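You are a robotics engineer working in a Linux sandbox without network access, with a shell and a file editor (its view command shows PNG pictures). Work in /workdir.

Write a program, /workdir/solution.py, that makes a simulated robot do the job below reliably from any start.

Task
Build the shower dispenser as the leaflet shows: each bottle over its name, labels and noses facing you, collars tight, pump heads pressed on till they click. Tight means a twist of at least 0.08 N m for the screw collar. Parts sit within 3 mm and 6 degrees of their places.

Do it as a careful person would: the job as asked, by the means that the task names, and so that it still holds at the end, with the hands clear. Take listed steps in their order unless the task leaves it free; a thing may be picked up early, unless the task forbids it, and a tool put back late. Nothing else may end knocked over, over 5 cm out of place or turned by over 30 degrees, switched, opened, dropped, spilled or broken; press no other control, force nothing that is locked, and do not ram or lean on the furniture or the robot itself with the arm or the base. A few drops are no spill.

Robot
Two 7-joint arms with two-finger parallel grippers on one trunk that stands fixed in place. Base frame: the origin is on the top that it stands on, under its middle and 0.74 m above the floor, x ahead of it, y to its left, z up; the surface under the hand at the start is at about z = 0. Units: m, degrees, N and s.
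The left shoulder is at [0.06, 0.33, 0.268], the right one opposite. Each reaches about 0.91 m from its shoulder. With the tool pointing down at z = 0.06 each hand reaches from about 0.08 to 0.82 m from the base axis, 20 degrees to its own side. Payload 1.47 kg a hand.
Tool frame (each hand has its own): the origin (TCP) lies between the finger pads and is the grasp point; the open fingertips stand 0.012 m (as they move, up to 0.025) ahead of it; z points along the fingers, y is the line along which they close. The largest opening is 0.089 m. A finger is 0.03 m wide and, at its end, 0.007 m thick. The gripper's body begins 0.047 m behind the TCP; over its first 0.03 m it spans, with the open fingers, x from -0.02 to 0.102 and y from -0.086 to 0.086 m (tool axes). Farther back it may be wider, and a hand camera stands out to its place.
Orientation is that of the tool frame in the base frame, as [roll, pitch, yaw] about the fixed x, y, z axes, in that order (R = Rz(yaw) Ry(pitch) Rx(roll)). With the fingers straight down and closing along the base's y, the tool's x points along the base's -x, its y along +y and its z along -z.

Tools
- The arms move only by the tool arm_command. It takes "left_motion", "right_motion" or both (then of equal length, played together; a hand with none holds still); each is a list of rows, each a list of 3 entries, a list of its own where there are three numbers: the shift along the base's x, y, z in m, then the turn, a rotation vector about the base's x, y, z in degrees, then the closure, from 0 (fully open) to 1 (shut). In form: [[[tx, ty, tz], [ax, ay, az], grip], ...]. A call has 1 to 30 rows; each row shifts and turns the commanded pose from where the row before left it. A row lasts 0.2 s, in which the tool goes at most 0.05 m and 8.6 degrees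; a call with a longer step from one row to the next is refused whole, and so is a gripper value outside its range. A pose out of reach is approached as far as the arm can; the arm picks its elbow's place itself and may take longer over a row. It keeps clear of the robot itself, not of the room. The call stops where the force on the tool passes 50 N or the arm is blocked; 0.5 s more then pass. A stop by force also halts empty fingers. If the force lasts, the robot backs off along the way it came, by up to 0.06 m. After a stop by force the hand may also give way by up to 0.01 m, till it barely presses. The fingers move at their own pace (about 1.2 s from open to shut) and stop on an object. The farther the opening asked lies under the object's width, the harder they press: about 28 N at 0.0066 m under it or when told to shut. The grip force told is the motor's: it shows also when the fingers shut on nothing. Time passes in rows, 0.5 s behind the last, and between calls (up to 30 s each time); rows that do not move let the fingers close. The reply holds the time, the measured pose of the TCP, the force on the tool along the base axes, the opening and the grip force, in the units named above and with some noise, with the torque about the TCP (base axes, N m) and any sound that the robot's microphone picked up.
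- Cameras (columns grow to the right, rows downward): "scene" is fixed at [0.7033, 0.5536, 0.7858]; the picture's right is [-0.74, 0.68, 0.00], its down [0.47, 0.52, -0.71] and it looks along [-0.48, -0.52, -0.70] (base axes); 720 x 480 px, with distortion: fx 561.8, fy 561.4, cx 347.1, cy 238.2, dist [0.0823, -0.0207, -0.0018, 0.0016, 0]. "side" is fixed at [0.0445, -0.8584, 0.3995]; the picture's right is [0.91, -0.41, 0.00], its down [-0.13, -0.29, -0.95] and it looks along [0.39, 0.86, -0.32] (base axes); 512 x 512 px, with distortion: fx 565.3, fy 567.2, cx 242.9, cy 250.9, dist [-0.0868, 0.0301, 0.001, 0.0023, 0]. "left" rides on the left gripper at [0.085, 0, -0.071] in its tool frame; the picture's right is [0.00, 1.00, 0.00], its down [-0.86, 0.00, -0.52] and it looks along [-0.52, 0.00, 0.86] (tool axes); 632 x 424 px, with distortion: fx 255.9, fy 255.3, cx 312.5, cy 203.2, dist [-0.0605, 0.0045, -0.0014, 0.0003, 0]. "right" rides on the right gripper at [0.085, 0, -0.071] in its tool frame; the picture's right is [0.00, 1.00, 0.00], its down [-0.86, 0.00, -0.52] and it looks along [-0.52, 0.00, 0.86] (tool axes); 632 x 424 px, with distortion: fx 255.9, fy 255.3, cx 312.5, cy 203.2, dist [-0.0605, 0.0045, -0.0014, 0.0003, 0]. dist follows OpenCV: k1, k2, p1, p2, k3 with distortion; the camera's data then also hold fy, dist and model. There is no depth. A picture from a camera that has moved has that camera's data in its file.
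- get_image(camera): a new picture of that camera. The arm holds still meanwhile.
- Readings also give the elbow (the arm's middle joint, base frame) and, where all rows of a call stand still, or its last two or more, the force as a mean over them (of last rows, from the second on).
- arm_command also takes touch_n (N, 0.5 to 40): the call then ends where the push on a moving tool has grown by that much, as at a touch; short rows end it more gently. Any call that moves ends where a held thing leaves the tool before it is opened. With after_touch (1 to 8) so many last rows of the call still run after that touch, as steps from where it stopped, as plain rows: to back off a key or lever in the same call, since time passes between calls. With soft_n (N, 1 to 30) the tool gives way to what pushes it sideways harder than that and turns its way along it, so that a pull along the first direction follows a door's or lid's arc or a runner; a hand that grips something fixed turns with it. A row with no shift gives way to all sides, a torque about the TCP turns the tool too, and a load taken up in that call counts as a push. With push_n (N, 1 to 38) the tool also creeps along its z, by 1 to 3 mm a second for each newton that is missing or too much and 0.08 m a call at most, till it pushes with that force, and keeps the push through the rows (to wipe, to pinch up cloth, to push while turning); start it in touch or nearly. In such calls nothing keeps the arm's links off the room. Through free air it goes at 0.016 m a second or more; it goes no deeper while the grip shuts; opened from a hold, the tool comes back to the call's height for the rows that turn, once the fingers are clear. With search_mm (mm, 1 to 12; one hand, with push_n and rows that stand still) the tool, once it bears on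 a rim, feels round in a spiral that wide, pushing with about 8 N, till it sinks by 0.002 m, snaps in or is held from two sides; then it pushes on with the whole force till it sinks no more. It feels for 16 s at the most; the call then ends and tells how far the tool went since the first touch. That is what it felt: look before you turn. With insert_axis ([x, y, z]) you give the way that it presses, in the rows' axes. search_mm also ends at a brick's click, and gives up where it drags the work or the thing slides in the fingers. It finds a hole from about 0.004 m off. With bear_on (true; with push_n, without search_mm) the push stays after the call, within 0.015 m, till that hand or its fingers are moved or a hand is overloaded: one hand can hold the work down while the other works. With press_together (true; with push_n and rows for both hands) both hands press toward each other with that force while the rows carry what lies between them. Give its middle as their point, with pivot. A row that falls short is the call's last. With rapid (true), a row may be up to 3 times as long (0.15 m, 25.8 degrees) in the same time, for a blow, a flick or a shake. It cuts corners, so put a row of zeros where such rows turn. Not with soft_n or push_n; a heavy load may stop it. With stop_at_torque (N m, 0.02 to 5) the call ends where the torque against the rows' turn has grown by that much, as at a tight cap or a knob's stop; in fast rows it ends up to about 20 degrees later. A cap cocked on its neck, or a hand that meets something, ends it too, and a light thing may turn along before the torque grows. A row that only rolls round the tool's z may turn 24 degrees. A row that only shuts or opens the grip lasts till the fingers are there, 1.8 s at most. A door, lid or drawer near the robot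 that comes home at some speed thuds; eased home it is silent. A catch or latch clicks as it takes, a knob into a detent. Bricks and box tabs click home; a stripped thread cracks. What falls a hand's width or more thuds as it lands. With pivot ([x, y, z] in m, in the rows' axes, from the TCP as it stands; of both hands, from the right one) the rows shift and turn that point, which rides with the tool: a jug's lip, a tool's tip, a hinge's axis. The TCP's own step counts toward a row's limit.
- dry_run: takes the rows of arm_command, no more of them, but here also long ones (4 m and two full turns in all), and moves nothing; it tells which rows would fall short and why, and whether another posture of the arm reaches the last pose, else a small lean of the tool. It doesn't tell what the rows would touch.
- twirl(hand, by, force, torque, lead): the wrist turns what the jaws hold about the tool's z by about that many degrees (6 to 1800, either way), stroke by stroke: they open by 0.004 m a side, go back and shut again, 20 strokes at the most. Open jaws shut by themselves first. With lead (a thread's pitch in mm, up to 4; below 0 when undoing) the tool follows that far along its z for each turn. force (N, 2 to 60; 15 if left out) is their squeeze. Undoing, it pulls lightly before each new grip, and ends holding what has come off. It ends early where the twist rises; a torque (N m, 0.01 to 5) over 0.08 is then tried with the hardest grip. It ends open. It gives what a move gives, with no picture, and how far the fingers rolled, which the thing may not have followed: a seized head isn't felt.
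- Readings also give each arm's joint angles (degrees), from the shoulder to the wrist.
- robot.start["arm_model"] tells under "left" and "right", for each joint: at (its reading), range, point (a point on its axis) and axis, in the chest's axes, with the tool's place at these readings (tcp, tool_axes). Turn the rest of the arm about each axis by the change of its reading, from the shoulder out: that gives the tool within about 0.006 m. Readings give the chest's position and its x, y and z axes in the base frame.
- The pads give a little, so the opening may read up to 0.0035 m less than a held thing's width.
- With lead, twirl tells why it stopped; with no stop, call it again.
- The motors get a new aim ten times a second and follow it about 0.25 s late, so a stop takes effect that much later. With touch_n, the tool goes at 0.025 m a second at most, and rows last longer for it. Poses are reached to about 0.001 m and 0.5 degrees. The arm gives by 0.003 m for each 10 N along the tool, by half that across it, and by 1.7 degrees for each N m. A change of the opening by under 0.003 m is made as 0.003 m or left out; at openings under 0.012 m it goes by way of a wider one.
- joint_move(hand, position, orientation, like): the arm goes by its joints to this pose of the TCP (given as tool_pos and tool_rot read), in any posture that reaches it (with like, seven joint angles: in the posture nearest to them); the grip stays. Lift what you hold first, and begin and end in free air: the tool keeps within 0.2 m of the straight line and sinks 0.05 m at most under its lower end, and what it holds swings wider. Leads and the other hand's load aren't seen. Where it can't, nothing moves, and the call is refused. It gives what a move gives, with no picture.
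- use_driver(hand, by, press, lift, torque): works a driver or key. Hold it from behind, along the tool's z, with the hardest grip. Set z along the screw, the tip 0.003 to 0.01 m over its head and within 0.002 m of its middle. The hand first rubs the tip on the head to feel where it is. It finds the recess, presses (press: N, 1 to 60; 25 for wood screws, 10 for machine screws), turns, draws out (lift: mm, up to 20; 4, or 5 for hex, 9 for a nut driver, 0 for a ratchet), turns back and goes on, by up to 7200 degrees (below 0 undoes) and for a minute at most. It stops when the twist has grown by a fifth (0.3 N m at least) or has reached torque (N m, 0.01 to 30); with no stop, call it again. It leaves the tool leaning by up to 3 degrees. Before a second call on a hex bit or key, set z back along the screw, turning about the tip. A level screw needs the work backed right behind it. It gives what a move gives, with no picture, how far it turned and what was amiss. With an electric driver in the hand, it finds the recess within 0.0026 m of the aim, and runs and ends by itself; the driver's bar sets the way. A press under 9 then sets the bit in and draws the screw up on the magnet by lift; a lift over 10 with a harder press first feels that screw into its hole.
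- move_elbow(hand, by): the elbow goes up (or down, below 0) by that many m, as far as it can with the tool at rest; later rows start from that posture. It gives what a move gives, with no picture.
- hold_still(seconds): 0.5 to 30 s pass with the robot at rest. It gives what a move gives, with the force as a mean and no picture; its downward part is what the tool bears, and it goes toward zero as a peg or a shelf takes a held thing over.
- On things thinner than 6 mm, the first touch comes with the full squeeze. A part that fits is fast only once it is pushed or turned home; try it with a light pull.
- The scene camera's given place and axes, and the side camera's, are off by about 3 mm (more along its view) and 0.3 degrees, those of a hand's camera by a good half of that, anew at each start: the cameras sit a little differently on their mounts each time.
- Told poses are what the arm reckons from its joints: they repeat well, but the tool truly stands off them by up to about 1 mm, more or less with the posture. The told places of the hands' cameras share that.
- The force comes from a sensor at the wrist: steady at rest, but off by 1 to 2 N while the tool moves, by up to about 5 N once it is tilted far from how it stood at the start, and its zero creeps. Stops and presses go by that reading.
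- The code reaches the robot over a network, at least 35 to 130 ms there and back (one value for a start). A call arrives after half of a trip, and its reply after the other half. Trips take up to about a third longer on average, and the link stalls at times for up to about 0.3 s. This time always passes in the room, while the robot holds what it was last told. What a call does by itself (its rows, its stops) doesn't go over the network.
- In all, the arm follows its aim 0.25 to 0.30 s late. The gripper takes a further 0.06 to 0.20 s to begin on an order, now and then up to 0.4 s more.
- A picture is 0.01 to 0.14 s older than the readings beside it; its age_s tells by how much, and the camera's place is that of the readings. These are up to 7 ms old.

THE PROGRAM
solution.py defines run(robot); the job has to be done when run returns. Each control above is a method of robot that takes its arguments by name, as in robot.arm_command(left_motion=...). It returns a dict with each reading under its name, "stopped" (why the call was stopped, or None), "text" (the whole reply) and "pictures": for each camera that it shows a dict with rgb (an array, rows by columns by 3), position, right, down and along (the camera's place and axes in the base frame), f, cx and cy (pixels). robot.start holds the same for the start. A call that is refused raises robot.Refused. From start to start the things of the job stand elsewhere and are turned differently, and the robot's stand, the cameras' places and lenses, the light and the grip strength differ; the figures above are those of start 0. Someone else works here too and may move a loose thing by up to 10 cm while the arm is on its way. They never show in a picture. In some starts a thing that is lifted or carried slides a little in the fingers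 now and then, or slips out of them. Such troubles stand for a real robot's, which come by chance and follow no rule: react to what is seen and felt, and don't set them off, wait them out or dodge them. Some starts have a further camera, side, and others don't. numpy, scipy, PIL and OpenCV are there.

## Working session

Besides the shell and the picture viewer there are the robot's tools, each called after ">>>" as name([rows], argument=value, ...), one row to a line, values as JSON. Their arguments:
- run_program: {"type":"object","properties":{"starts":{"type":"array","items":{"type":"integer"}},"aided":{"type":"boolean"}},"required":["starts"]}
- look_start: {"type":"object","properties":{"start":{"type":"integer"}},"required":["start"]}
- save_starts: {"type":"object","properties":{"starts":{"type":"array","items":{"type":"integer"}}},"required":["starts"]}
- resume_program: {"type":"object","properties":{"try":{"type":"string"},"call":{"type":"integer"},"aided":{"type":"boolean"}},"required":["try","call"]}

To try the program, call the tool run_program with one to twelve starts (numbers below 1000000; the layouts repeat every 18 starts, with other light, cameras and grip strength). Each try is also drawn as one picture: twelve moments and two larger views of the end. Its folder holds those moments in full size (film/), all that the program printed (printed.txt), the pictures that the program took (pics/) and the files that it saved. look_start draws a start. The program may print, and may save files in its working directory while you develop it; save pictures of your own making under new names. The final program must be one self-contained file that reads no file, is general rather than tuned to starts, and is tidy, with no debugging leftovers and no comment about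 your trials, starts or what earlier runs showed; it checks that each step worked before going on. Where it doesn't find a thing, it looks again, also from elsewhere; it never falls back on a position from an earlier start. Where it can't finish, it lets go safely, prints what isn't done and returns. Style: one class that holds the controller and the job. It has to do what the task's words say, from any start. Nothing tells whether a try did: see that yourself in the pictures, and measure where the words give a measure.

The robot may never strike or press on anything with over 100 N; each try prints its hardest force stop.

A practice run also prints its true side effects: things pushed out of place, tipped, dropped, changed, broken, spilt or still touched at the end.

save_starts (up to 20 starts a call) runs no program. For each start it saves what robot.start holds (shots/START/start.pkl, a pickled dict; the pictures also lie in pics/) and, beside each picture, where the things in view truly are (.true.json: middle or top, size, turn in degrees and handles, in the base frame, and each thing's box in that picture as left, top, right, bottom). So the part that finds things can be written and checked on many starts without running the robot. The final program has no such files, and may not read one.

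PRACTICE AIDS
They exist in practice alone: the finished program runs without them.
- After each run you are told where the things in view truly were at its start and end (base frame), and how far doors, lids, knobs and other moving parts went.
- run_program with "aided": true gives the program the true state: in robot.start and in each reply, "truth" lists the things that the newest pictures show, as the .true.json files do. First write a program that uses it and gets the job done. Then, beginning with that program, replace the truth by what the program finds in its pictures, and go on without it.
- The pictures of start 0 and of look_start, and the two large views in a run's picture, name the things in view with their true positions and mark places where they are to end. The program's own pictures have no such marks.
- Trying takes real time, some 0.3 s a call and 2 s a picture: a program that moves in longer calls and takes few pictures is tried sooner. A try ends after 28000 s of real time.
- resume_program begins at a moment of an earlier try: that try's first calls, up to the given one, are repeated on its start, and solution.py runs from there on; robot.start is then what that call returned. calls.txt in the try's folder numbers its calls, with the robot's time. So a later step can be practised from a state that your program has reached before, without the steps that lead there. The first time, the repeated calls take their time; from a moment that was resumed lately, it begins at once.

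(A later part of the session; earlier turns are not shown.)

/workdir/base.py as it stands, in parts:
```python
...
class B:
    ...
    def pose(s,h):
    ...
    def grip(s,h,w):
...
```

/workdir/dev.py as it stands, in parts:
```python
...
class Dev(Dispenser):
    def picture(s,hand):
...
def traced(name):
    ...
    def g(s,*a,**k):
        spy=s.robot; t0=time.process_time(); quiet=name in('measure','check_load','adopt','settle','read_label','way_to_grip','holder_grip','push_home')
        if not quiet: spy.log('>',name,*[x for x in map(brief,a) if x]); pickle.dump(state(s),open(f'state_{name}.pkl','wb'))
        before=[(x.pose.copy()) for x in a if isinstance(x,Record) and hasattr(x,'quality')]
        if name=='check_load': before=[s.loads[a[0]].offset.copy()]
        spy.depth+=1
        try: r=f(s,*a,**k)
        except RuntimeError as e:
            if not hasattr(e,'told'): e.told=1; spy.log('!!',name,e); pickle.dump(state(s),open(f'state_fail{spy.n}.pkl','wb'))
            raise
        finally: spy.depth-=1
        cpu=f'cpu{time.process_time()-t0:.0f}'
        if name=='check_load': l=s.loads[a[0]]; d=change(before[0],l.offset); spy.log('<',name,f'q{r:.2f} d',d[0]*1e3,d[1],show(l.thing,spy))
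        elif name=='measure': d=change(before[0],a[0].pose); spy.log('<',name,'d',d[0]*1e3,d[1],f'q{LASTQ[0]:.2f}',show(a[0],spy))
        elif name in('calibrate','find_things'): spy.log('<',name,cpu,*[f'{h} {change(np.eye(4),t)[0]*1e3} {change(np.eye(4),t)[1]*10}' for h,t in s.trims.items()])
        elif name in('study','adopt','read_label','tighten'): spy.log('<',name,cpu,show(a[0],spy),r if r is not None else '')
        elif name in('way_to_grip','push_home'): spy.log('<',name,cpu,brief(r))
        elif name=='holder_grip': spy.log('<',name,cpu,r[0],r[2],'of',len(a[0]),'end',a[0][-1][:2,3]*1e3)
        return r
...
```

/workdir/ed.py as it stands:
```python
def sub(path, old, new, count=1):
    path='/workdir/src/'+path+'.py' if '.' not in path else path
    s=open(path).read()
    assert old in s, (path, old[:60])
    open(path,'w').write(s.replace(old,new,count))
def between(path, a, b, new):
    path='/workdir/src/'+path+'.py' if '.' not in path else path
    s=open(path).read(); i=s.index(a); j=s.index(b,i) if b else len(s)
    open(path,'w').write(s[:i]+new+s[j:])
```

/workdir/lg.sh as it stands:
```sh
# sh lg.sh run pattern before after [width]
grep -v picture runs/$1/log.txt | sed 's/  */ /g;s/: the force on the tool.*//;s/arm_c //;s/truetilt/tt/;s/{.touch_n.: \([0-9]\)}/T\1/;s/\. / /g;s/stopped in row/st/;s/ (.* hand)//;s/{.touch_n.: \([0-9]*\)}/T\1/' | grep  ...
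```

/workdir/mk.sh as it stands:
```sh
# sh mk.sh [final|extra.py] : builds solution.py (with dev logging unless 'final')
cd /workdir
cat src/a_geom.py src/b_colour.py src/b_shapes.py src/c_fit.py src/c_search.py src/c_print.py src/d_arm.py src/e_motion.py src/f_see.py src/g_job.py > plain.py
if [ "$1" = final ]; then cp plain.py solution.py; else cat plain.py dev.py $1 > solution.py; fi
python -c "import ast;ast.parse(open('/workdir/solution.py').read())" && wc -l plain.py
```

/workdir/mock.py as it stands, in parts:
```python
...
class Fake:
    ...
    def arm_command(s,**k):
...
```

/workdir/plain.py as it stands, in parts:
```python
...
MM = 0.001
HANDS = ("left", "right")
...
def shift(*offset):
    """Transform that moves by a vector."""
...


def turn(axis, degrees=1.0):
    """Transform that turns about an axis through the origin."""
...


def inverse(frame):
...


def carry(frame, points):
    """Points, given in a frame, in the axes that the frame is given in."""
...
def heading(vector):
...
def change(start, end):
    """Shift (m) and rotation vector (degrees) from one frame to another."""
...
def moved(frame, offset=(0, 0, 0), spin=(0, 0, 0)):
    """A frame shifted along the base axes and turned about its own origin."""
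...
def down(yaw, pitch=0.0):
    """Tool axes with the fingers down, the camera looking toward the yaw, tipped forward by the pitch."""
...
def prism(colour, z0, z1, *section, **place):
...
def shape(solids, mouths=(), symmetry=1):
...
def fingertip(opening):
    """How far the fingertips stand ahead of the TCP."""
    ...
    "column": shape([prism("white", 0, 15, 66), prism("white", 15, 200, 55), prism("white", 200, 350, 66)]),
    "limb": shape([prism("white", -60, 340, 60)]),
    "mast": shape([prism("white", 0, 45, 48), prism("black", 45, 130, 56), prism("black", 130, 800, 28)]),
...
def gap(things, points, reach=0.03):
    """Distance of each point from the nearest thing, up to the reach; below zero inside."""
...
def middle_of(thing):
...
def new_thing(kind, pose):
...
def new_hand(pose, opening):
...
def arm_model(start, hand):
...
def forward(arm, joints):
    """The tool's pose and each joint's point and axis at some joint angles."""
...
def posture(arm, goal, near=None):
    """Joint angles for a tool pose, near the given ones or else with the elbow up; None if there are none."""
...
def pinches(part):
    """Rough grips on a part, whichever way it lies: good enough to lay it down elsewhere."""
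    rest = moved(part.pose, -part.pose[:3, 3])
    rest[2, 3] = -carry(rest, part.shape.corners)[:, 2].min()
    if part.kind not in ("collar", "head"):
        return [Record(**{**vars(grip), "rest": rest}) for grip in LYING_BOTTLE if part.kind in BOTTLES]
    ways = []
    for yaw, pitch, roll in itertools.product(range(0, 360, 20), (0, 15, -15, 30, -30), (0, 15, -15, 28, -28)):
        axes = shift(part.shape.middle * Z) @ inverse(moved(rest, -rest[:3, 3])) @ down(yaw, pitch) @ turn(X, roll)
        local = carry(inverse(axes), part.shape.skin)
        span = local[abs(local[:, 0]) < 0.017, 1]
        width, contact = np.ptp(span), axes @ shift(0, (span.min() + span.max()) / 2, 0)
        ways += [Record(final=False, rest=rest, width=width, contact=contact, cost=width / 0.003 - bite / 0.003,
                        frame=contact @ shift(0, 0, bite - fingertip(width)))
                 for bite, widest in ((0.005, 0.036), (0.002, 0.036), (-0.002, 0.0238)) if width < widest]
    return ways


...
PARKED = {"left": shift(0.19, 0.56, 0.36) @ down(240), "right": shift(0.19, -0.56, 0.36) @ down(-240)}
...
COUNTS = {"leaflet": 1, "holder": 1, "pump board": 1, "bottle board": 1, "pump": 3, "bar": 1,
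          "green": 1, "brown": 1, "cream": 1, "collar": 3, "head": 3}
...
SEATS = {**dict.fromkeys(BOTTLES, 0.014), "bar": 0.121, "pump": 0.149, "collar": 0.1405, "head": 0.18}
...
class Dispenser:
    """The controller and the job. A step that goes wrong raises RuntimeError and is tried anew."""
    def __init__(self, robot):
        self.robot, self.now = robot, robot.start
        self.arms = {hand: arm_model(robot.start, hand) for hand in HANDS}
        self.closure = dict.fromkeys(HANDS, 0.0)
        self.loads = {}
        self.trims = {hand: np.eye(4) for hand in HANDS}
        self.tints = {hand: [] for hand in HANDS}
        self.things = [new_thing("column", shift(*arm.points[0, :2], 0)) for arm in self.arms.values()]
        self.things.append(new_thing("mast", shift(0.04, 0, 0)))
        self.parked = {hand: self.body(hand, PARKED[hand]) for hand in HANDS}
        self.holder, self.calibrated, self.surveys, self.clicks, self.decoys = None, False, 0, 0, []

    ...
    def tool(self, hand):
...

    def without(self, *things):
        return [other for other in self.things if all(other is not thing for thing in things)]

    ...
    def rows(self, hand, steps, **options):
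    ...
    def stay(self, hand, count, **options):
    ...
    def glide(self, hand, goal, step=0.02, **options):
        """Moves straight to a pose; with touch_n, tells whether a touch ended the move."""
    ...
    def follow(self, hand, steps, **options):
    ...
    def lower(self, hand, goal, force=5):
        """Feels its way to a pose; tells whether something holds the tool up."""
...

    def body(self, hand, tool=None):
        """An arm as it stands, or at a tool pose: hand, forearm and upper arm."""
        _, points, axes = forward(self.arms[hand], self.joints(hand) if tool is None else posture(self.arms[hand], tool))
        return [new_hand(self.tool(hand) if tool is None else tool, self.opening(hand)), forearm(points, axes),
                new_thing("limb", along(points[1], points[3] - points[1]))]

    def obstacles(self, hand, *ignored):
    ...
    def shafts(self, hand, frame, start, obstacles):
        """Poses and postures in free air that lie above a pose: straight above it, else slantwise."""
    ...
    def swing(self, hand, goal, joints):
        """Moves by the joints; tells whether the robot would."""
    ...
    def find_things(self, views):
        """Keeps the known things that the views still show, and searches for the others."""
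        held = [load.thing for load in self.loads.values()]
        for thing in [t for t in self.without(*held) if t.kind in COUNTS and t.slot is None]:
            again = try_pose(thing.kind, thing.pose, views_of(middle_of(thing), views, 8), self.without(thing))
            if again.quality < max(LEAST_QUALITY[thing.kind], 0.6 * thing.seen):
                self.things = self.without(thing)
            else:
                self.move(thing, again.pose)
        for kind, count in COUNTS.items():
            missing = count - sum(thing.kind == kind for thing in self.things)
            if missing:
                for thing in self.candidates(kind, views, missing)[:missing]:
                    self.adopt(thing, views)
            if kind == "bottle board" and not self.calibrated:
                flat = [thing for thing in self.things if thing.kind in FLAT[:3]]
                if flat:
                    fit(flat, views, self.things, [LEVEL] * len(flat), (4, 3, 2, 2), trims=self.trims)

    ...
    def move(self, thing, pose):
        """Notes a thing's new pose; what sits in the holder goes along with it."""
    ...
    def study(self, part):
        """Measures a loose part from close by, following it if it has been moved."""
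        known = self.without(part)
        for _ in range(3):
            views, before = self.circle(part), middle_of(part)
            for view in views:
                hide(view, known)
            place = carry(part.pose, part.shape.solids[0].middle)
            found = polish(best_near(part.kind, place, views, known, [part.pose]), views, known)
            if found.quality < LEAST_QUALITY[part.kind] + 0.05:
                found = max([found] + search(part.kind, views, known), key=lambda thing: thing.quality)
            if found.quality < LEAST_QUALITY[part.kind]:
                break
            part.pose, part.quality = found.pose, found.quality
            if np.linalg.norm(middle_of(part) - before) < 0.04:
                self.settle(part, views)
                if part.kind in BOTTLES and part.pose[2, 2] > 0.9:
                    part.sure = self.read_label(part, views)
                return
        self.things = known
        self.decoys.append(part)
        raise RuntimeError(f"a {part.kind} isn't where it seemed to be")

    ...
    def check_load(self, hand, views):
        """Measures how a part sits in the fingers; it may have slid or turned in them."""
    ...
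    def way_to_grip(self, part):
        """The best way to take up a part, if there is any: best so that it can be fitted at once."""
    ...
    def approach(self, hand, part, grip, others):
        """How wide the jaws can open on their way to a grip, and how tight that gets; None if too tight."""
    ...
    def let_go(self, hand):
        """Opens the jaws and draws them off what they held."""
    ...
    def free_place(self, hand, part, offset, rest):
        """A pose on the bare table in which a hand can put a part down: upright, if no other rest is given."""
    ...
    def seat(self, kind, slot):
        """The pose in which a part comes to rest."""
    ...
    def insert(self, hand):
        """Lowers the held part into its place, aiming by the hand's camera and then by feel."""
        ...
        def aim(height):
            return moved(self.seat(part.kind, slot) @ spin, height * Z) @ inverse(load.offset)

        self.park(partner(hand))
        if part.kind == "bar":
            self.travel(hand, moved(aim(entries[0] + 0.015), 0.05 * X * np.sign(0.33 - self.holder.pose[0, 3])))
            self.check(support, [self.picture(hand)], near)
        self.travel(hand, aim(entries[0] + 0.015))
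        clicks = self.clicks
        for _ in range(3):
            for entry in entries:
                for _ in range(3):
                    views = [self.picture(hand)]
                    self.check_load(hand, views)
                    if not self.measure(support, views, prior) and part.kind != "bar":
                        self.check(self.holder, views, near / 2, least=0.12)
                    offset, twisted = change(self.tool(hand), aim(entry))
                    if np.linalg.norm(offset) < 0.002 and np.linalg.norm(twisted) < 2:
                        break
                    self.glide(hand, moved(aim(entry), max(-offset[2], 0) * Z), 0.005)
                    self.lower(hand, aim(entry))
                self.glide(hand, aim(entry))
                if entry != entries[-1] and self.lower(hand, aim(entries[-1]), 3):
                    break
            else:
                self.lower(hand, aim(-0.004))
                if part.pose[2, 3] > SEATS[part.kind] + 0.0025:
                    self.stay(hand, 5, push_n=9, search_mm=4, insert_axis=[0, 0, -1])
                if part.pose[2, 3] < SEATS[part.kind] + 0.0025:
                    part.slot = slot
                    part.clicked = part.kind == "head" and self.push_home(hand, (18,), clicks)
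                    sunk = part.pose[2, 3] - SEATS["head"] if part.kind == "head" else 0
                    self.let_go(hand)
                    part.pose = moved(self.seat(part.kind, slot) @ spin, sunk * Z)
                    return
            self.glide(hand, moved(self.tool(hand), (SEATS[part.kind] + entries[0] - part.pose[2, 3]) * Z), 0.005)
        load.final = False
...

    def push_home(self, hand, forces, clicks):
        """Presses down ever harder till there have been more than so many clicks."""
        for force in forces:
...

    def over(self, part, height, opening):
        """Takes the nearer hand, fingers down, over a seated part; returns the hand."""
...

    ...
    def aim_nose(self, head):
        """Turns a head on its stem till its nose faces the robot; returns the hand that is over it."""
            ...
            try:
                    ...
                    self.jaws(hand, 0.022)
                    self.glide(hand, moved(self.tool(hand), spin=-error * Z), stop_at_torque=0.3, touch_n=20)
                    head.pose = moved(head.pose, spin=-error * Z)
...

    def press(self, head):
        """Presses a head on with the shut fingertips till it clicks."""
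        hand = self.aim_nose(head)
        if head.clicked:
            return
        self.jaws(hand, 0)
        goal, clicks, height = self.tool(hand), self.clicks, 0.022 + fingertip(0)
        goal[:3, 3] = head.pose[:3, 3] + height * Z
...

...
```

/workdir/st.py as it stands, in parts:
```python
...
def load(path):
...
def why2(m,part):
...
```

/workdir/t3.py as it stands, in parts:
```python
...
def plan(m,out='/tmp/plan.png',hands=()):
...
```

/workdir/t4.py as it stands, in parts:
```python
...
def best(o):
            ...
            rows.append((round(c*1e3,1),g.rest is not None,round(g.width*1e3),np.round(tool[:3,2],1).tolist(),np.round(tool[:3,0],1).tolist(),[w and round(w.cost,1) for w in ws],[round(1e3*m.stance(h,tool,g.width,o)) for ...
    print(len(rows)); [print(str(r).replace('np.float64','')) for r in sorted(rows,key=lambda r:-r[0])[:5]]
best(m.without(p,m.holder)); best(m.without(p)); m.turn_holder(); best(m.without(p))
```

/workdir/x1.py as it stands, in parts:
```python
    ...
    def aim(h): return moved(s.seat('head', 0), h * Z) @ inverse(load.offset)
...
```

```bash
cd /workdir
python - <<'EOF'
from ed import *
sub('e_motion','''    def without(self, *things):''','''    def push(self, hand):
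        return self.now[f"{hand}_force"][2]

    def without(self, *things):''')
sub('e_motion','''    def body(self, hand, tool=None):''','''    def bear_down(self, hand, goal, most):
        """Presses straight down to a pose, a force or a click, though the arm gives; then eases off. Tells of a click."""
        start, rest, clicks, sent, still = self.tool(hand), self.push(hand), self.clicks, np.zeros(3), np.zeros(3)
        for _ in range(30):
            step = 0.7 * change(self.tool(hand), goal)[0] * (1, 1, 0) - 0.002 * Z
            self.rows(hand, [(step, still), (still, still), (still, still)])
            sent += step
            if self.clicks > clicks or self.now["stopped"] or self.push(hand) - rest > most or self.tool(hand)[2, 3] < goal[2, 3]:
                break
        if not self.now["stopped"]:
            self.follow(hand, [((change(start, self.tool(hand))[0] - sent) / 5, still)] * 5)
        return self.clicks > clicks

    def body(self, hand, tool=None):''')
sub('g_job','''        clicks = self.clicks
        for _ in range(3):
            for entry''','''        for _ in range(3):
            for entry''')
between('g_job','''                self.lower(hand, aim(-0.004))
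''','''            self.glide(hand, moved(self.tool(hand), (SEATS[part.kind] + entries[0]''','''                if (self.push_on if part.kind == "head" else self.feel_in)(hand, aim(0)):
                    sunk = part.pose[2, 3] - SEATS["head"] if part.kind == "head" else 0
                    self.let_go(hand)
                    part.slot, part.pose = slot, moved(self.seat(part.kind, slot) @ spin, sunk * Z)
                    return
''')
between('g_job','''    def push_home(''','''    def over(''','''    def feel_in(self, hand, goal):
        """Lowers the held part to its seat, feeling round for the way in if it catches; tells whether it got there."""
        self.lower(hand, moved(goal, -0.004 * Z))
        if self.tool(hand)[2, 3] > goal[2, 3] + 0.0025:
            self.stay(hand, 5, push_n=9, search_mm=4, insert_axis=[0, 0, -1])
        return self.tool(hand)[2, 3] < goal[2, 3] + 0.0025

    def push_on(self, hand, goal):
        """Pushes the held head onto its stem, where that takes it deepest; tells whether it sticks."""
        head, depths = self.loads[hand].thing, []
        for offset in 0.0016 * np.array([0 * X, X, Y, -X, -Y]):
            self.glide(hand, moved(goal, offset + 0.006 * Z), 0.004)
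            head.clicked = self.bear_down(hand, moved(goal, offset - 0.003 * Z), 5)
            depths.append((goal[2, 3] - self.tool(hand)[2, 3], offset))
            if depths[-1][0] > -0.0014:
                break
            self.glide(hand, moved(self.tool(hand), 0.004 * Z))
        else:
            offset = max(depths, key=lambda depth: depth[0])[1]
            self.glide(hand, moved(goal, offset + 0.005 * Z), 0.004)
        head.clicked = head.clicked or self.bear_down(hand, moved(goal, offset - 0.0075 * Z), 33)
        self.check_load(hand, [self.picture(hand)])
        return head.clicked or head.pose[2, 3] < SEATS["head"] - 0.002

''')
sub('g_job','''                    self.glide(hand, moved(self.tool(hand), spin=-error * Z), stop_at_torque=0.3, touch_n=20)''','''                    self.glide(hand, moved(self.tool(hand), spin=-error * Z))''')
between('g_job','''        goal, clicks, height = self.tool(hand), self.clicks''','''        self.aim_nose(head)
        if not head.clicked and''','''        goal, height = self.tool(hand), 0.022 + fingertip(0)
        goal[:3, 3] = head.pose[:3, 3] + height * Z
        try:
            self.glide(hand, moved(goal, 0.015 * Z), 0.008)
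            self.glide(hand, moved(goal, 0.005 * Z), 0.004)
            head.clicked = self.bear_down(hand, moved(goal, -0.014 * Z), 42)
            head.pose[2, 3] = self.tool(hand)[2, 3] - height
        finally:
            self.glide(hand, moved(self.tool(hand), 0.04 * Z), 0.008)
''')
sub('f_see','''if t.kind in COUNTS and t.slot is None]:''','''if t.kind in COUNTS and not t.done]:''')
sub('f_see','''                self.things = self.without(thing)
            else:
                self.move(thing, again.pose)''','''                self.things = self.without(thing)
            elif thing.slot is None:
                self.move(thing, again.pose)''')
EOF
sed -i "s/'push_home'/'bear_down'/g;s/ push_home / bear_down push_on /" dev.py; grep -n "def new_thing" -A6 src/*.py; sh lg.sh 012_start5 '!!' 9 0 150 2
```

```text
src/c_search.py:1:def new_thing(kind, pose):
src/c_search.py-2-    return Record(kind=kind, shape=SHAPES[kind], pose=pose, quality=0.0, seen=0.0, slot=None, done=False,
src/c_search.py-3-                  clicked=False, sure=kind not in BOTTLES, failures=0)
src/c_search.py-4-
src/c_search.py-5-
src/c_search.py-6-def new_hand(pose, opening):
src/c_search.py-7-    return Record(kind="hand", shape=hand_shape(int(np.clip(round(opening / MM), 0, 89))), pose=pose)
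 51 157  l p [190.2 560 359.9] F [0 0 0.2] o 47.3 
 52 160  joint l p [ 255.6 -322.2 187.2] F [0 0.3 0 ] o 47.3 
 53 162  l p [ 227.2 -322.2 143.1] F [-0.1 0 0.1] o 47.3 
 54 162 < measure d [-0.1 0.5 0 ] [ 0 0 -0.2] q0.64 head [ 199.3 -336.8 8.3] y-102.6 t90.9 q0.66 ERR [ 0.3 0.2 -0.7] dy-4.6 tt 90
 55 163  l p [ 227.5 -322.6 143.5] F [0 0 0.3] o 47.3 
 56 170  l T5 p [ 227.7 -322.4 142.5] F [-0.1 -0.1 0.3] o 47.3 
 57 175  l T5 p [ 227.7 -322.4 142.5] F [-0.1 0 0.4] o 47.3 
 58 176  l p [ 227.7 -322.4 142.5] F [-0.1 -0.1 0.3] o 47.3 
 59 177  l p [ 227.7 -322.4 142.5] F [-0.1 -0.1 0.3] o 47.3 
 59 177 !! take the left hand didn't get hold of a head
--
 101 283  l p [190.8 559.8 360.5] F [-0.1 -0.1 0.3] o 46.8 
 102 287  joint l p [ 256.9 -322.1 188.1] F [-0.3 -0.6 0 ] o 46.8 
 103 288  l p [ 227.6 -322 143.9] F [-0.1 0.1 0.1] o 46.8 
 104 288 < measure d [-0.2 0.3 0 ] [-0 0 -0.4] q0.64 head [ 199.2 -336.7 8 ] y-98.6 t90.1 q0.67 ERR [ 0.2 0.3 -1 ] dy-0.6 tt 90
 105 290  l p [ 227.5 -322.2 142.9] F [-0.1 0 0.2] o 46.8 
 106 296  l T5 p [ 227.4 -322.1 142.9] F [-0.2 0.1 0.1] o 46.8 
 107 302  l T5 p [ 227.4 -322.1 142.9] F [-0.1 0 0.1] o 46.8 
 108 303  l p [ 227.4 -322.1 143 ] F [-0.2 0.1 0.2] o 46.8 
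 109 304  l p [ 227.4 -322.1 142.9] F [-0.2 0 0.1] o 46.8 
 109 304 !! take the left hand didn't get hold of a head
```

```bash
cd /workdir && grep -n "^  55 \|^  56 " runs/012_start5/log.txt | cut -c1-420; python - <<'EOF'
import pickle,numpy as np
s=pickle.load(open('/workdir/runs/012_start5/state_fail59.pkl','rb'))
print({k:v for k,v in s['now'].items() if 'joint' in k or 'elbow' in k or 'pos' in k or 'rot' in k})
EOF
cat st.py t3.py | head -70; ls runs/012_start5/film | tr '\n' ' '
```

```text
85:  55   163   . arm_c l  p [ 227.5 -322.6  143.5] F [0.  0.  0.3] o 47.3  
86:  56   170   . arm_c l {'touch_n': 5} p [ 227.7 -322.4  142.5] F [-0.1 -0.1  0.3] o 47.3  
{'left_tool_pos': [0.2277, -0.3224, 0.1425], 'left_tool_rot': [179.9, 0.1, -100.0], 'left_joint angles': [74.3, 46.8, 2.1, 62.6, -1.6, 70.8, -23.7], 'left_elbow': [0.125, 0.089, 0.4301], 'right_tool_pos': [0.19, -0.5604, 0.3599], 'right_tool_rot': [-180.0, 0.2, -59.8], 'right_joint angles': [-58.6, -40.9, -1.2, 130.0, -0.8, 91.1, 0.2], 'right_elbow': [-0.02, -0.2009, 0.5238], "left joints allow a turn about the tool's z of": [10.0, 0.0], 'chest position': [0.0002, -0.0001, 0.2679]}
from mock import *
import warnings; warnings.simplefilter('ignore')
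def restore(m,st):
    m.things=things_of(st); m.holder=m.things[st['holder']] if st['holder'] is not None else None; m.trims=st['trims']; m.tints=st['tints']; m.closure=st['closure']; m.surveys=st['surveys']; m.calibrated=st['calibrated']
    m.loads={h:Record(**{**l,'thing':m.things[l['thing']]}) for h,l in st['loads'].items()}; m.now=st['now']; return m
def load(path):
    m=restore(M(Fake()),pickle.load(open('/workdir/runs/'+path,'rb'))); m.robot.now=m.now; m.say=''; return m
def why(m,p,n=4):
    o=m.without(p); print('part',p.kind,middle_of(p)*1e3,'z',p.pose[:3,2]*10,'x',p.pose[:3,0]*10)
    for h in m.hands_for(middle_of(p)):
        rows=[]
        for g in GRIPS[p.kind]:
            tool=p.pose@g.frame
            if angle(tool[:3,2],-Z)>=62: continue
            j=posture(m.arms[h],tool)
            if j is None: continue
            H=new_hand(tool,g.width+.006); sk=carry(tool,H.shape.skin)
            c=min([(sk[:,2].min(),'table')]+[(min(gap([t],sk).min(),gap([H],carry(t.pose,t.shape.skin)).min()),t.kind) for t in o])
            w=m.approach(h,p,g,o); nxt=''
            if w: nxt=str(bool(m.detour(h,p,inverse(g.frame),None)))
            rows.append((float(round(c[0]*1e3,1)),c[1],f'f{int(g.final)} t{angle(tool[:3,2],-Z):.0f} rel{angle(g.frame[:3,2],-Z):.0f} b{m.stance(h,tool@shift(0,0,-.07),g.width+.02,m.things)*1e3:.0f} {nxt}'))
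        print(' ',h,len(rows),sorted(rows,reverse=True)[:n])
def why2(m,part):
    import collections
    others=m.without(part); print('part',part.kind,middle_of(part)*1e3,'z',part.pose[:3,2]*10,'x',part.pose[:3,0]*10)
    for hand in HANDS:
        C=collections.Counter()
        for grip in GRIPS[part.kind]+pinches(part):
            tool=part.pose@grip.frame; tag='P' if grip.rest is not None else 'F' if grip.final else 'N'
            if angle(tool[:3,2],-Z)>=62: continue
            shut=new_hand(tool,grip.width+.002); skin=carry(tool,shut.shape.skin)
            if skin[:,2].min()<.002: r='table'
            elif min(gap([part],skin).min(),gap([shut],carry(part.pose,part.shape.skin)).min())<0: r='self'
            elif posture(m.arms[hand],tool) is None: r='ik'
            elif m.stance(hand,tool,grip.width,others)==-1: r='forearm'
            elif m.stance(hand,tool,grip.width,others)<.002: r='closed'
            elif m.stance(hand,tool@shift(0,0,-.07),grip.width+.02,m.things)<.004: r='back'
            elif m.stance(hand,moved(tool@shift(0,0,-.07),.14*Z),grip.width+.02,m.things)<.018: r='above'
            elif not m.approach(hand,part,grip,others): r='open'
            elif C[tag+'nodetour']>5: r='nodetour'
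            elif not m.detour(hand,part,inverse(grip.frame),grip.rest): r='nodetour'
            else: r='OK'
            C[tag+r]+=1
        print(' ',hand,dict(sorted(C.items())))
def lastfail(run):
    import glob
    return load(sorted(glob.glob(f'/workdir/runs/{run}/state_fail*.pkl'),key=lambda s:int(s.split('fail')[1][:-4]))[-1][len('/workdir/runs/'):])
from st import *
def plan(m,out='/tmp/plan.png',hands=()):
    im=np.full((520,760,3),255,np.uint8)
    P=lambda p:np.c_[380-p[:,1]*700,500-p[:,0]*700].astype(np.int32)
    for t in sorted(list(m.things)+list(hands),key=lambda t:middle_of(t)[2]):
        for s in t.shape.solids:
            cv2.polylines(im,[cv2.convexHull(P(carry(t.pose,s.corners)))],True,(0,0,255) if t.kind=='head' else (0,160,220) if t.kind=='collar' else (200,0,0) if t.kind=='hand' else (90,90,90),1)
    cv2.imwrite(out,im); return im
if __name__=='__main__':
    m=M(Fake()); m.T=fitted(33)[0]; m.say=''
    m.survey(); a=plan(m); m.turn_holder(); b=plan(m)
    cv2.imwrite('/tmp/plan.png',np.hstack([a[80:,150:650],b[80:,150:650]]))
00_0s.png 01_18s.png 02_30s.png 03_79s.png 04_127s.png 05_169s.png 06_188s.png 07_244s.png 08_303s.png 09_364s.png 10_432s.png 11_484s.png 
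```

```bash
cd /workdir && sed -n '54,56p' runs/012_start5/calls.txt; cat > solution.py <<'EOF'
import numpy as np
def run(robot):
    g=0.47
    def T(r): return ' | '.join(l for l in r['text'].split('\n') if not l.startswith(('right','chest','truth','left_','time')))[:700]
    r=robot.dry_run(left_motion=[[[0,0,-0.02],[0,0,0],g]]*6); print(T(r))
    r=robot.arm_command(left_motion=[[[0,0,-0.01],[0,0,0],g]]*4); print(r['left_tool_pos'],T(r))
    r=robot.move_elbow(hand='left',by=-0.05); print(r['left_elbow'],T(r))
    r=robot.dry_run(left_motion=[[[0,0,-0.02],[0,0,0],g]]*6); print(T(r))
EOF
python -c "
from t3 import *
m=load('012_start5/state_fail59.pkl'); im=plan(m,hands=m.body('left')+m.body('right'))
p=min([t for t in m.things if t.kind=='head'],key=lambda t:abs(middle_of(t)[1]+.337)); why2(m,p)
f=cv2.imread('runs/012_start5/film/05_169s.png'); print(f.shape)
cv2.imwrite('/tmp/plan.png',np.hstack([im[:480,120:],cv2.resize(f,(int(f.shape[1]*480/f.shape[0]),480))]))"
```

```text
54 161.9 s get_image
55 162.8 s arm_command
56 169.5 s arm_command
part head [ 199.3 -336.8    8.3] z [-9.9  1.4 -0.2] x [-0.4 -1.9  9.8]
  left {'Nclosed': 10, 'Nforearm': 12, 'Nik': 4, 'Nself': 102, 'Ntable': 688, 'Pabove': 2, 'Pclosed': 53, 'Pforearm': 10, 'Pik': 30, 'Pself': 13, 'Ptable': 386}
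  right {'Nik': 26, 'Nself': 102, 'Ntable': 688, 'Pclosed': 7, 'Pik': 88, 'Pself': 13, 'Ptable': 386}
(400, 640, 3)
```

>>> resume_program(try="012_start5", call=55)

```text
start 5: the program ran to its end; ended at 166 s after 4 calls; force stops 0; side effects: none; picture: runs/014_start5/film.png
truly, at the start (base frame, m): slate holder middle [0.281, -0.005, 0.068], turned 29.0 degrees; square green bottle middle [0.441, 0.278, 0.068], turned 21.0 degrees; square cream bottle middle [0.351, 0.411, 0.076], turned -90.0 degrees; square brown bottle middle [0.441, 0.423, 0.068], turned -17.0 degrees; locking bar middle [0.265, 0.326, 0.02], turned -90.0 degrees; dip-tube pump middle [0.39, -0.175, 0.088], turned -90.0 degrees; dip-tube pump middle [0.39, -0.23, 0.088], turned -90.0 degrees; dip-tube pump middle [0.39, -0.285, 0.088], turned -90.0 degrees; screw collar middle [0.32, -0.175, 0.019], turned -90.0 degrees; pump head middle [0.252, -0.175, 0.019], turned -90.0 degrees; screw collar middle [0.32, -0.23, 0.019], turned -90.0 degrees; pump head middle [0.252, -0.23, 0.019], turned -90.0 degrees; screw collar middle [0.334, -0.303, 0.019], turned 140.0 degrees; pump head middle [0.199, -0.337, 0.009], turned -98.0 degrees; pump board middle [0.32, -0.23, 0.065], turned -90.0 degrees; dispenser leaflet middle [0.552, -0.035, 0.133], turned -85.0 degrees
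truly, at the end (base frame, m): slate holder middle [0.281, -0.005, 0.068], turned 29.0 degrees; square green bottle middle [0.441, 0.278, 0.068], turned 21.0 degrees; square cream bottle middle [0.351, 0.411, 0.076], turned -90.0 degrees; square brown bottle middle [0.441, 0.423, 0.068], turned -17.0 degrees; locking bar middle [0.265, 0.326, 0.02], turned -90.0 degrees; dip-tube pump middle [0.39, -0.175, 0.088], turned -90.0 degrees; dip-tube pump middle [0.39, -0.23, 0.088], turned -90.0 degrees; dip-tube pump middle [0.39, -0.285, 0.088], turned -90.0 degrees; screw collar middle [0.32, -0.175, 0.019], turned -90.0 degrees; pump head middle [0.252, -0.175, 0.019], turned -90.0 degrees; screw collar middle [0.32, -0.23, 0.019], turned -90.0 degrees; pump head middle [0.252, -0.23, 0.019], turned -90.0 degrees; screw collar middle [0.334, -0.303, 0.019], turned 140.0 degrees; pump head middle [0.199, -0.337, 0.009], turned -98.0 degrees; pump board middle [0.32, -0.23, 0.065], turned -90.0 degrees; yellow t-shirt middle [0.556, -0.392, 0.031], its own corners (two of the hem, then the upper outer ends) [[0.524, -0.403, 0.009], [0.55, -0.41, 0.001], [0.614, -0.478, 0.001], [0.529, -0.292, 0.002]], the middle of its top edge [0.599, -0.375, 0.002], 22% lying open
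left hand would fall short: row 1, 2, 3, 4, 5, 6 (row 1: the arm would meet the other arm; short by 0.005 m and 0.0 degrees; another posture of the arm reaches the last pose)
[0.2274, -0.3227, 0.1291] left hand out of reach, approached as far as the arm can: row 2 (row 2: the arm would meet the other arm; short by 0.005 m and 0.0 degrees) | left joints allow a turn about the tool's z of: [0.0, -40.0]
[0.1281, 0.088, 0.4281] 
left hand would fall short: row 1, 2, 3, 4, 5, 6 (row 1: the arm would meet the other arm; short by 0.02 m and 0.0 degrees; another posture of the arm reaches the last pose)
```

View /tmp/plan.png

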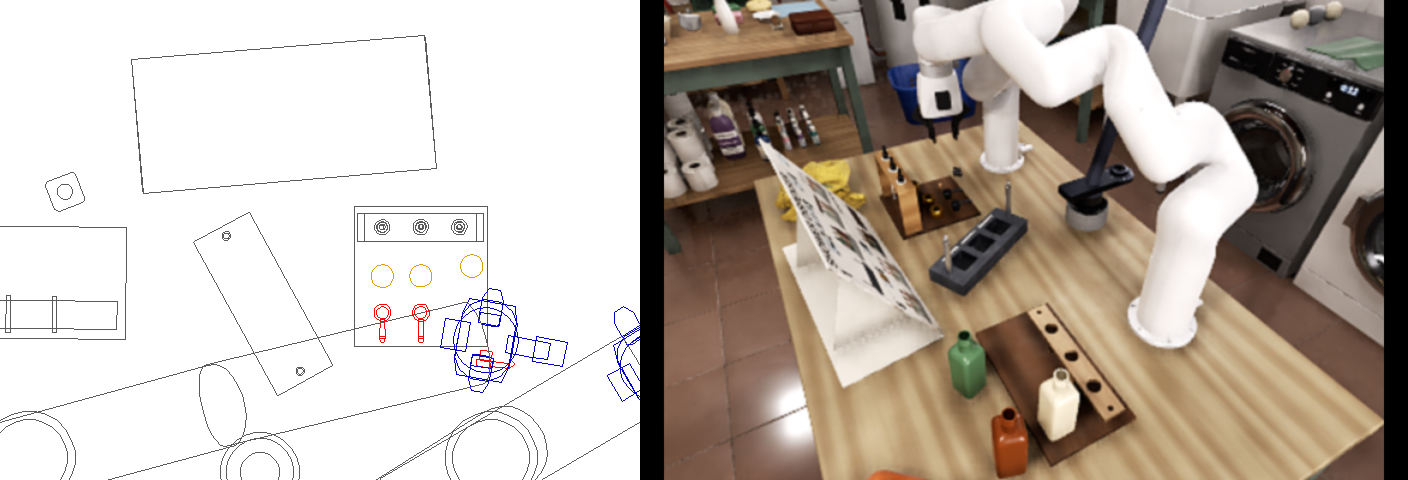

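```bash
cd /workdir && cat > /tmp/a.py <<'EOF'
import sys; sys.path.insert(0,'/workdir')
from st import *
m=load('012_start5/state_fail59.pkl'); arm=m.arms['right']; print(arm.limits.T)
def solve(goal,seed):
    joints=np.array([heading(goal[:3,3]-arm.points[0])*arm.axes[0,2],*seed,0.])
    frame,_,axes=forward(arm,joints)
    joints[6]=heading([frame[:3,0]@goal[:3,0],np.cross(frame[:3,0],goal[:3,0])@axes[6]])
    return posture(arm,goal,joints)
for r in (0.11,0.14,0.17,0.2,0.23,0.26):
    g=shift(0.06+r,-0.33,0.0)@down(90); g2=moved(g,0.15*Z)
    print(r,[solve(x,s) for s in ((-10,0,125,0,60),(-10,0,125,170,-60)) for x in (g,g2)])
EOF
python /tmp/a.py
```

```text
[[-175. -116. -175.   -3. -175.  -95. -175.]
 [ 175.  118.  175.  181.  175.  178.  175.]]
0.11 [None, None, None, None]
0.14 [None, None, None, None]
0.17 [None, array([ -0. , -69.6,  -0. , 176. ,   0. ,  73.5,  89.9]), None, None]
0.2 [None, array([ -0. , -57.6,  -0. , 172.3,  -0. ,  65.3,  89.9]), None, None]
0.23 [array([ -0. ,  -8.8,   0. , 176.8,  -0. ,  12. ,  90. ]), array([ -0. , -47.3,  -0. , 168.1,  -0. ,  59.2,  90. ]), None, None]
0.26 [array([ -0. ,  -3.7,   0. , 171. ,  -0. ,  12.7,  90. ]), array([ -0. , -38.3,  -0. , 163.5,  -0. ,  54.9,  90. ]), None, None]
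```

```bash
cd /workdir && cat > /tmp/a.py <<'EOF'
import sys; sys.path.insert(0,'/workdir')
from st import *
m=load('012_start5/state_fail59.pkl'); arm=m.arms['right']
rng=np.random.default_rng(0)
for r in (0.14,0.17,0.2):
    g=shift(0.06+r,-0.33,0.0)@down(90); S=[]
    for i in range(300):
        j=posture(arm,g,rng.uniform(arm.limits[:,0],arm.limits[:,1])*.9)
        if j is not None: S.append(j)
    print(r,len(S))
    for j in sorted(S,key=lambda j:abs(j[2]))[:4]: print('  ',j.round(),forward(arm,j)[1][[3,5]].ravel()*1e3)
print(arm.points*1e3-arm.points[0]*1e3, arm.at)
EOF
python /tmp/a.py
```

```text
0.14 10
   [ 95. -15. -74. 172. 129. -19. -19.] [ 115.6 -388.4  554.6  224.5 -258.4  247. ]
   [ 95. -15. -74. 172. 130. -19. -20.] [ 115.4 -386.6  555.   225.9 -258.9  247. ]
   [ 95. -15. -74. 172. 130. -19. -20.] [ 115.5 -386.9  554.9  225.7 -258.8  247. ]
   [-78.  90.  82. 178.  82. -89.  10.] [ 171.3 -605.9  261.8  186.8 -255.4  246.9]
0.17 11
   [-50.   8.  60. 161. 156. -17. -58.] [ 137.  -351.9  554.7  294.1 -289.5  246.9]
   [-58.  10.  70. 162. 149. -17. -48.] [ 136.6 -360.1  554.1  286.4 -279.4  246.9]
   [-76.  84.  84. 172.  85. -84.   6.] [ 181.6 -600.6  291.9  222.  -254.7  246.8]
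   [106. -27. -87. 169. 113. -29.  -6.] [ 145.8 -439.1  531.3  238.  -254.7  247.1]
0.2 33
   [  28.   10.  -34.  154. -162.  -18. -113.] [ 157.  -312.   548.9  329.7 -359.9  246.9]
   [-31.  10.  38. 154. 159. -18. -64.] [ 157.  -350.5  548.7  328.2 -296.8  246.8]
   [-45.  13.  56. 156. 147. -20. -49.] [ 156.6 -365.2  547.4  317.2 -280.2  246.8]
   [-37. -19.  58. 179.  55.  20.  56.] [  30.4 -251.5  553.7  197.2 -287.5  246.7]
[[   0.     0.     0. ]
 [   0.     0.     0. ]
 [ -91.7 -171.7  219.1]
 [ -55.6 -150.5  250.8]
 [ 209.4   60.   344.6]
 [ 209.4   60.   344.6]
 [ 265.4  111.   247.6]] [  61.9  -41.6  -24.6  125.5  -15.8   93.3 -138. ]
```

```bash
cd /workdir && cat > x2.py <<'EOF'

def run(robot):
    import re
    m=Dispenser.__new__(Dispenser); m.robot=robot; m.now=robot.start; m.loads={}; m.clicks=0; m.closure=dict(left=.47,right=.47)
    st=pickle.load(open('/workdir/shots/5/start.pkl','rb')); m.arms={h:arm_model(st,h) for h in HANDS}
    def T(r): return ' | '.join(l for l in r['text'].split('\n') if not l.startswith(('right_','chest','truth','left_','time','left j','right j')))[:170]
    def dry(h,d): print('  ',d,T(robot.dry_run(**{h+'_motion':[[[x/7 for x in d],[0,0,0],.47]]*7})))
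    m.glide('left',moved(m.tool('left'),0.06*Z)); print(m.tool('left')[:3,3])
    for p,yaw in (((0.12,-0.78,0.3),-260),):
        g=shift(p)@down(yaw); print(p,m.swing('right',g,posture(m.arms['right'],g)),m.now['right_elbow'])
        for d in ((-.028,-.015,-.19),(0,0,-.19),(0.03,0,-.19),(-.028,0.05,-.19)): dry('left',d)
    m.swing('left',PARKED['left'],posture(m.arms['left'],PARKED['left']))
    g=shift(0.2,-0.337,0.2)@down(90)
    for seed in ([95,-15,-74,172,129,-19,-19],[-60,10,70,160,149,-17,-48],[60,10,-70,160,-149,-17,-130]):
        j=posture(m.arms['right'],g,np.array(seed,float)); print(j)
        if j is not None:
            h=shift(0.3,-0.337,0.3)@down(90); m.swing('right',h,posture(m.arms['right'],h))
            print(m.swing('right',g,j),m.joints('right')); dry('right',(0,0,-.19))
            m.glide('right',moved(g,-0.14*Z),0.01); print(m.tool('right')[:3,3]*1e3,m.joints('right'),T(m.now)); m.glide('right',g,0.01)
EOF
sh mk.sh x2.py
```

```text
1774 plain.py
```

>>> resume_program(try="012_start5", call=55)

```text
start 5: the program ran to its end; ended at 168 s after 7 calls; force stops 0; side effects: none; picture: runs/015_start5/film.png
truly, at the start (base frame, m): slate holder middle [0.281, -0.005, 0.068], turned 29.0 degrees; square green bottle middle [0.441, 0.278, 0.068], turned 21.0 degrees; square cream bottle middle [0.351, 0.411, 0.076], turned -90.0 degrees; square brown bottle middle [0.441, 0.423, 0.068], turned -17.0 degrees; locking bar middle [0.265, 0.326, 0.02], turned -90.0 degrees; dip-tube pump middle [0.39, -0.175, 0.088], turned -90.0 degrees; dip-tube pump middle [0.39, -0.23, 0.088], turned -90.0 degrees; dip-tube pump middle [0.39, -0.285, 0.088], turned -90.0 degrees; screw collar middle [0.32, -0.175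, 0.019], turned -90.0 degrees; pump head middle [0.252, -0.175, 0.019], turned -90.0 degrees; screw collar middle [0.32, -0.23, 0.019], turned -90.0 degrees; pump head middle [0.252, -0.23, 0.019], turned -90.0 degrees; screw collar middle [0.334, -0.303, 0.019], turned 140.0 degrees; pump head middle [0.199, -0.337, 0.009], turned -98.0 degrees; pump board middle [0.32, -0.23, 0.065], turned -90.0 degrees; dispenser leaflet middle [0.552, -0.035, 0.133], turned -85.0 degrees
truly, at the end (base frame, m): slate holder middle [0.281, -0.005, 0.068], turned 29.0 degrees; square green bottle middle [0.441, 0.278, 0.068], turned 21.0 degrees; square cream bottle middle [0.351, 0.411, 0.076], turned -90.0 degrees; square brown bottle middle [0.441, 0.423, 0.068], turned -17.0 degrees; locking bar middle [0.265, 0.326, 0.02], turned -90.0 degrees; dip-tube pump middle [0.39, -0.175, 0.088], turned -90.0 degrees; dip-tube pump middle [0.39, -0.23, 0.088], turned -90.0 degrees; dip-tube pump middle [0.39, -0.285, 0.088], turned -90.0 degrees; screw collar middle [0.32, -0.175, 0.019], turned -90.0 degrees; pump head middle [0.252, -0.175, 0.019], turned -90.0 degrees; screw collar middle [0.32, -0.23, 0.019], turned -90.0 degrees; pump head middle [0.252, -0.23, 0.019], turned -90.0 degrees; screw collar middle [0.334, -0.303, 0.019], turned 140.0 degrees; pump head middle [0.199, -0.337, 0.009], turned -98.0 degrees; bottle board middle [0.31, 0.326, 0.008], turned -90.0 degrees
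[ 0.2 -0.3  0.1]
(0.12, -0.78, 0.3) False [-0.02, -0.201, 0.5242]
   (-0.028, -0.015, -0.19) left hand would fall short: row 1, 2, 3, 4, 5, 6, 7 (row 1: the arm would meet the other arm; short by 0.015 m and 0.0 degrees; no clear posture reaches the last pose fro
   (0, 0, -0.19) left hand would fall short: row 1, 2, 3, 4, 5, 6, 7 (row 1: the arm would meet the other arm; short by 0.012 m and 0.0 degrees; another posture of the arm reaches the las
   (0.03, 0, -0.19) left hand would fall short: row 2, 3, 4, 5, 6, 7 (row 2: the arm would meet the other arm; short by 0.027 m and 0.0 degrees; another posture of the arm reaches the last p
   (-0.028, 0.05, -0.19) left hand would fall short: row 1, 2, 3, 4, 5, 6, 7 (row 1: the arm would meet the other arm; short by 0.027 m and 0.0 degrees; no clear posture reaches the last pose fro
None
None
None
```

```bash
cd /workdir && cat > /tmp/a.py <<'EOF'
import sys; sys.path.insert(0,'/workdir')
from st import *
import time
m=load('012_start5/state_fail59.pkl'); rng=np.random.default_rng(0)
part=min([t for t in m.things if t.kind=='head'],key=lambda t:abs(middle_of(t)[1]+.337)); o=m.without(part)
rest = moved(part.pose, -part.pose[:3, 3]); print('low',carry(part.pose,part.shape.corners)[:,2].min(),carry(part.pose,part.shape.corners)[:,2].max())
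t0=time.time(); n=0
for i in range(12000):
    yaw,pitch,roll,aside,bite=rng.uniform(0,360),rng.uniform(-50,50),rng.uniform(-40,40),rng.uniform(-12,12),rng.uniform(-4,6)
    axes = shift(part.shape.middle * Z) @ inverse(rest) @ down(yaw, pitch) @ turn(X, roll)@shift(aside*MM,0,0)
    local = carry(inverse(axes), part.shape.skin); span = local[abs(local[:, 0]) < 0.017, 1]
    width, contact = np.ptp(span), axes @ shift(0, (span.min() + span.max()) / 2, 0)
    if width>.036: continue
    g=Record(final=False, rest=rest, width=width, contact=contact, cost=0,frame=contact @ shift(0, 0, bite*MM - fingertip(width)))
    w=m.approach('right',part,g,o)
    if w: n+=1; n<9 and print(np.round([yaw,pitch,roll,aside,bite,width*1e3,w.cost],1))
print(n,time.time()-t0)
EOF
python /tmp/a.py
```

```text
low -0.000872497271019573 0.023306435088143816
[ 55.2 -27.4  -3.7   8.4   2.5  34.9   1. ]
[ 53.2  39.3 -19.5 -12.   -0.8  27.6   4.9]
[227.6  26.7  -7.4  -7.7   3.8  35.5   1.3]
[273.   38.7  -3.7 -10.8  -3.6  29.6   0.4]
[ 59.6  35.9 -19.   -8.1  -1.9  27.1   1.3]
[323.6 -22.8  26.1  11.8  -3.7  28.4   1.6]
[84.7 36.4 -3.6 -8.6 -2.8 24.   0.7]
[ 68.1 -37.1   0.5  11.7   2.5  25.8   1.2]
19 9.831428050994873
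```

```bash
cd /workdir && python - <<'EOF'
from ed import *
sub('d_arm','''    for yaw, pitch, roll in itertools.product(range(0, 360, 20), (0, 15, -15, 30, -30), (0, 15, -15, 28, -28)):
        axes = shift(part.shape.middle * Z) @ inverse(moved(rest, -rest[:3, 3])) @ down(yaw, pitch) @ turn(X, roll)
''','''    level = shift(part.shape.middle * Z) @ inverse(moved(rest, -rest[:3, 3])) @ turn(Z, heading(rest[:3, 2]))
    for yaw, pitch, roll in itertools.product(range(10, 360, 20), (0, 15, -15, 28, -28, 40, -40), (0, 15, -15, 28, -28)):
        axes = level @ down(yaw, pitch) @ turn(X, roll) @ shift(-0.25 * MM * pitch, 0, 0)
''')
sub('e_motion','''        self.parked = {hand: self.body(hand, PARKED[hand]) for hand in HANDS}''','''        self.parked = {hand: self.body(hand, PARKED[hand]) + [new_thing("berth", shift(*arm.points[0, :2], 0))]
                       for hand, arm in self.arms.items()}''')
sub('b_shapes','''    "limb": shape''','''    "berth": shape([prism("white", 0, 350, 115)]),
    "limb": shape''')
EOF
sh mk.sh; cat > /tmp/a.py <<'EOF'
import sys; sys.path.insert(0,'/workdir')
from st import *
m=load('012_start5/state_fail59.pkl')
part=min([t for t in m.things if t.kind=='head'],key=lambda t:abs(middle_of(t)[1]+.337)); why2(m,part)
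w=m.way_to_grip(part); print(w and (w.hand,w.cost,w.grip.width,(part.pose@w.grip.frame)[:3,2]*10))
EOF
python /tmp/a.py; sh lg.sh 012_start10 '!!' 7 1 130 3
```

```text
1777 plain.py
part head [ 199.3 -336.8    8.3] z [-9.9  1.4 -0.2] x [-0.4 -1.9  9.8]
  left {'Nclosed': 6, 'Nforearm': 16, 'Nik': 4, 'Nself': 102, 'Ntable': 688, 'Pclosed': 29, 'Pforearm': 65, 'Pik': 72, 'Pself': 23, 'Ptable': 509}
  right {'Nik': 26, 'Nself': 102, 'Ntable': 688, 'Pclosed': 25, 'Pik': 141, 'Pself': 23, 'Ptable': 509}
None
 37 93 < calibrate cpu4 left [0.7 1.9 5.4] [-0.8 -1.2 -0.5] right [ 0.5 -0.1 0.3] [-0.1 0.6 -2 ]
 37 93 > make_room
 37 93 > slide_holder
 37 93 < holder_grip cpu0 right 24 of 24 end [349 -94.3]
 38 124  joint r p [ 289.1 -109.1 172.9] F [-0.3 -0.5 -0.1] o 88.9 
 39 125  r p [ 288.8 -108.3 172.6] F [ 0.1 -0.1 -0.2] o 88.9 
 40 125 < measure d [0 0 0.] [0 0 0.] q0.06 holder [ 289 -109.3 67.5] y89.1 t0.0 q0.42 ERR [-66 8.7 -0.5] dy178.1 tt 0
 40 125 !! slide_holder the holder isn't where it was
 40 125 > survey
--
 146 375 > set_down left
 147 377  l p [493.1 239 98.6] F [-0.1 0 -0.4] o 46.0 
 148 377 REFUSED joint_move it found no way there; nothing moved
 149 381  joint l p [349.9 150.4 400.1] F [ 0.1 -0.5 -0.7] o 46.0 
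 150 381 REFUSED joint_move it found no way there; nothing moved
 151 384  joint l p [189.8 560.2 360.2] F [ 0.3 -0.3 -0.5] o 46.0 
 152 384 REFUSED joint_move it found no way there; nothing moved
 152 384 !! set_down the left arm finds no free way
 152 384 > survey
--
 201 473 < measure d [ 0.1 0 -0 ] [ 0 -0 -0.] q0.33 holder [ 355.1 -118.1 67.5] y-88.6 t0.0 q0.46 ERR [ 0.1 -0.1 -0.5] dy0.4 tt 0
 202 474  l p [ 357.1 -183.4 152.1] F [-0.1 -0.3 -0.5] o 46.4 
 203 477  l T5 p [ 356.7 -183.4 133 ] F [ 0.1 -0.3 -0.6] o 46.4 st 13
 204 480  l T5 p [ 357.2 -184.4 114.3] F [0.3 0.1 0.3] o 46.4 st 11
 205 481  l p [ 357.1 -184.7 114.5] F [ 0.1 -0.3 -0.3] o 56.2 
 206 484  l p [ 355.6 -183.6 184.4] F [ 0.2 -0.1 -0.4] o 56.2 
 206 484 > do_step
 206 484 !! do_step there is no loose green or cream or brown
 206 484 > survey
```

```bash
cd /workdir && cat > /tmp/a.py <<'EOF'
import sys; sys.path.insert(0,'/workdir')
from t3 import *
m=load('012_start10/state_fail152.pkl'); l=m.loads['left']
p=m.free_place('left',l.thing,l.offset,l.grip.rest); g=moved(p,.04*Z)@inverse(l.offset)
j=posture(m.arms['left'],g); print(g[:3,3]*1e3,g[:3,:3].T.ravel()*10,j,forward(m.arms['left'],j)[1][[3,5]]*1e3)
print([(r,a[2,3],jj) for r,a,jj in m.shafts('left',g,j,m.obstacles('left'))][:1], m.joints('left'))
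m=load('012_start5/state_fail59.pkl')
part=min([t for t in m.things if t.kind=='head'],key=lambda t:abs(middle_of(t)[1]+.337)); o=m.without(part); R=[]
for g in pinches(part):
    t=part.pose@g.frame
    if posture(m.arms['right'],t) is not None:
        H=new_hand(t,g.width+.002); sk=carry(t,H.shape.skin)
        if sk[:,2].min()>.0: R.append((min([(round(min(gap([x],sk).min(),gap([H],carry(x.pose,x.shape.skin)).min())*1e3,1),x.kind) for x in o]),round(sk[:,2].min()*1e3,1),(t[:3,2]*10).round(),round(g.width*1e3)))
for r in sorted(R,key=lambda r:-r[0][0])[:6]: print(r)
EOF
python /tmp/a.py 2>&1 | sed 's/np.float64//g'
```

```text
[208.4 520.1 119.2] [-5.8 -0.  -8.2 -0.  10.  -0.1  8.2 -0.  -5.8] [-94.9 -34.2  -3.3 178.1  60.7  65.1  40.7] [[ 67.3 208.7 539.8]
 [ 39.8 471.5 308.6]]
[((0.0), (0.11917764260378366), array([-94.9, -34.2,  -3.3, 178.1,  60.7,  65.1,  40.7]))] [-58.5 -40.9  -1.2 130.   -0.9  91.1   0.6]
(((4.6), 'head'), (0.7), array([-2., -5., -9.]), 36)
(((3.1), 'pump board'), (4.3), array([-5.,  4., -8.]), 31)
(((3.0), 'pump board'), (1.3), array([-1.,  7., -7.]), 29)
(((3.0), 'pump board'), (6.6), array([-5.,  4., -8.]), 31)
(((2.9), 'pump board'), (1.2), array([ 2., -7., -7.]), 28)
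(((2.9), 'pump board'), (1.0), array([-3.,  6., -7.]), 31)
```

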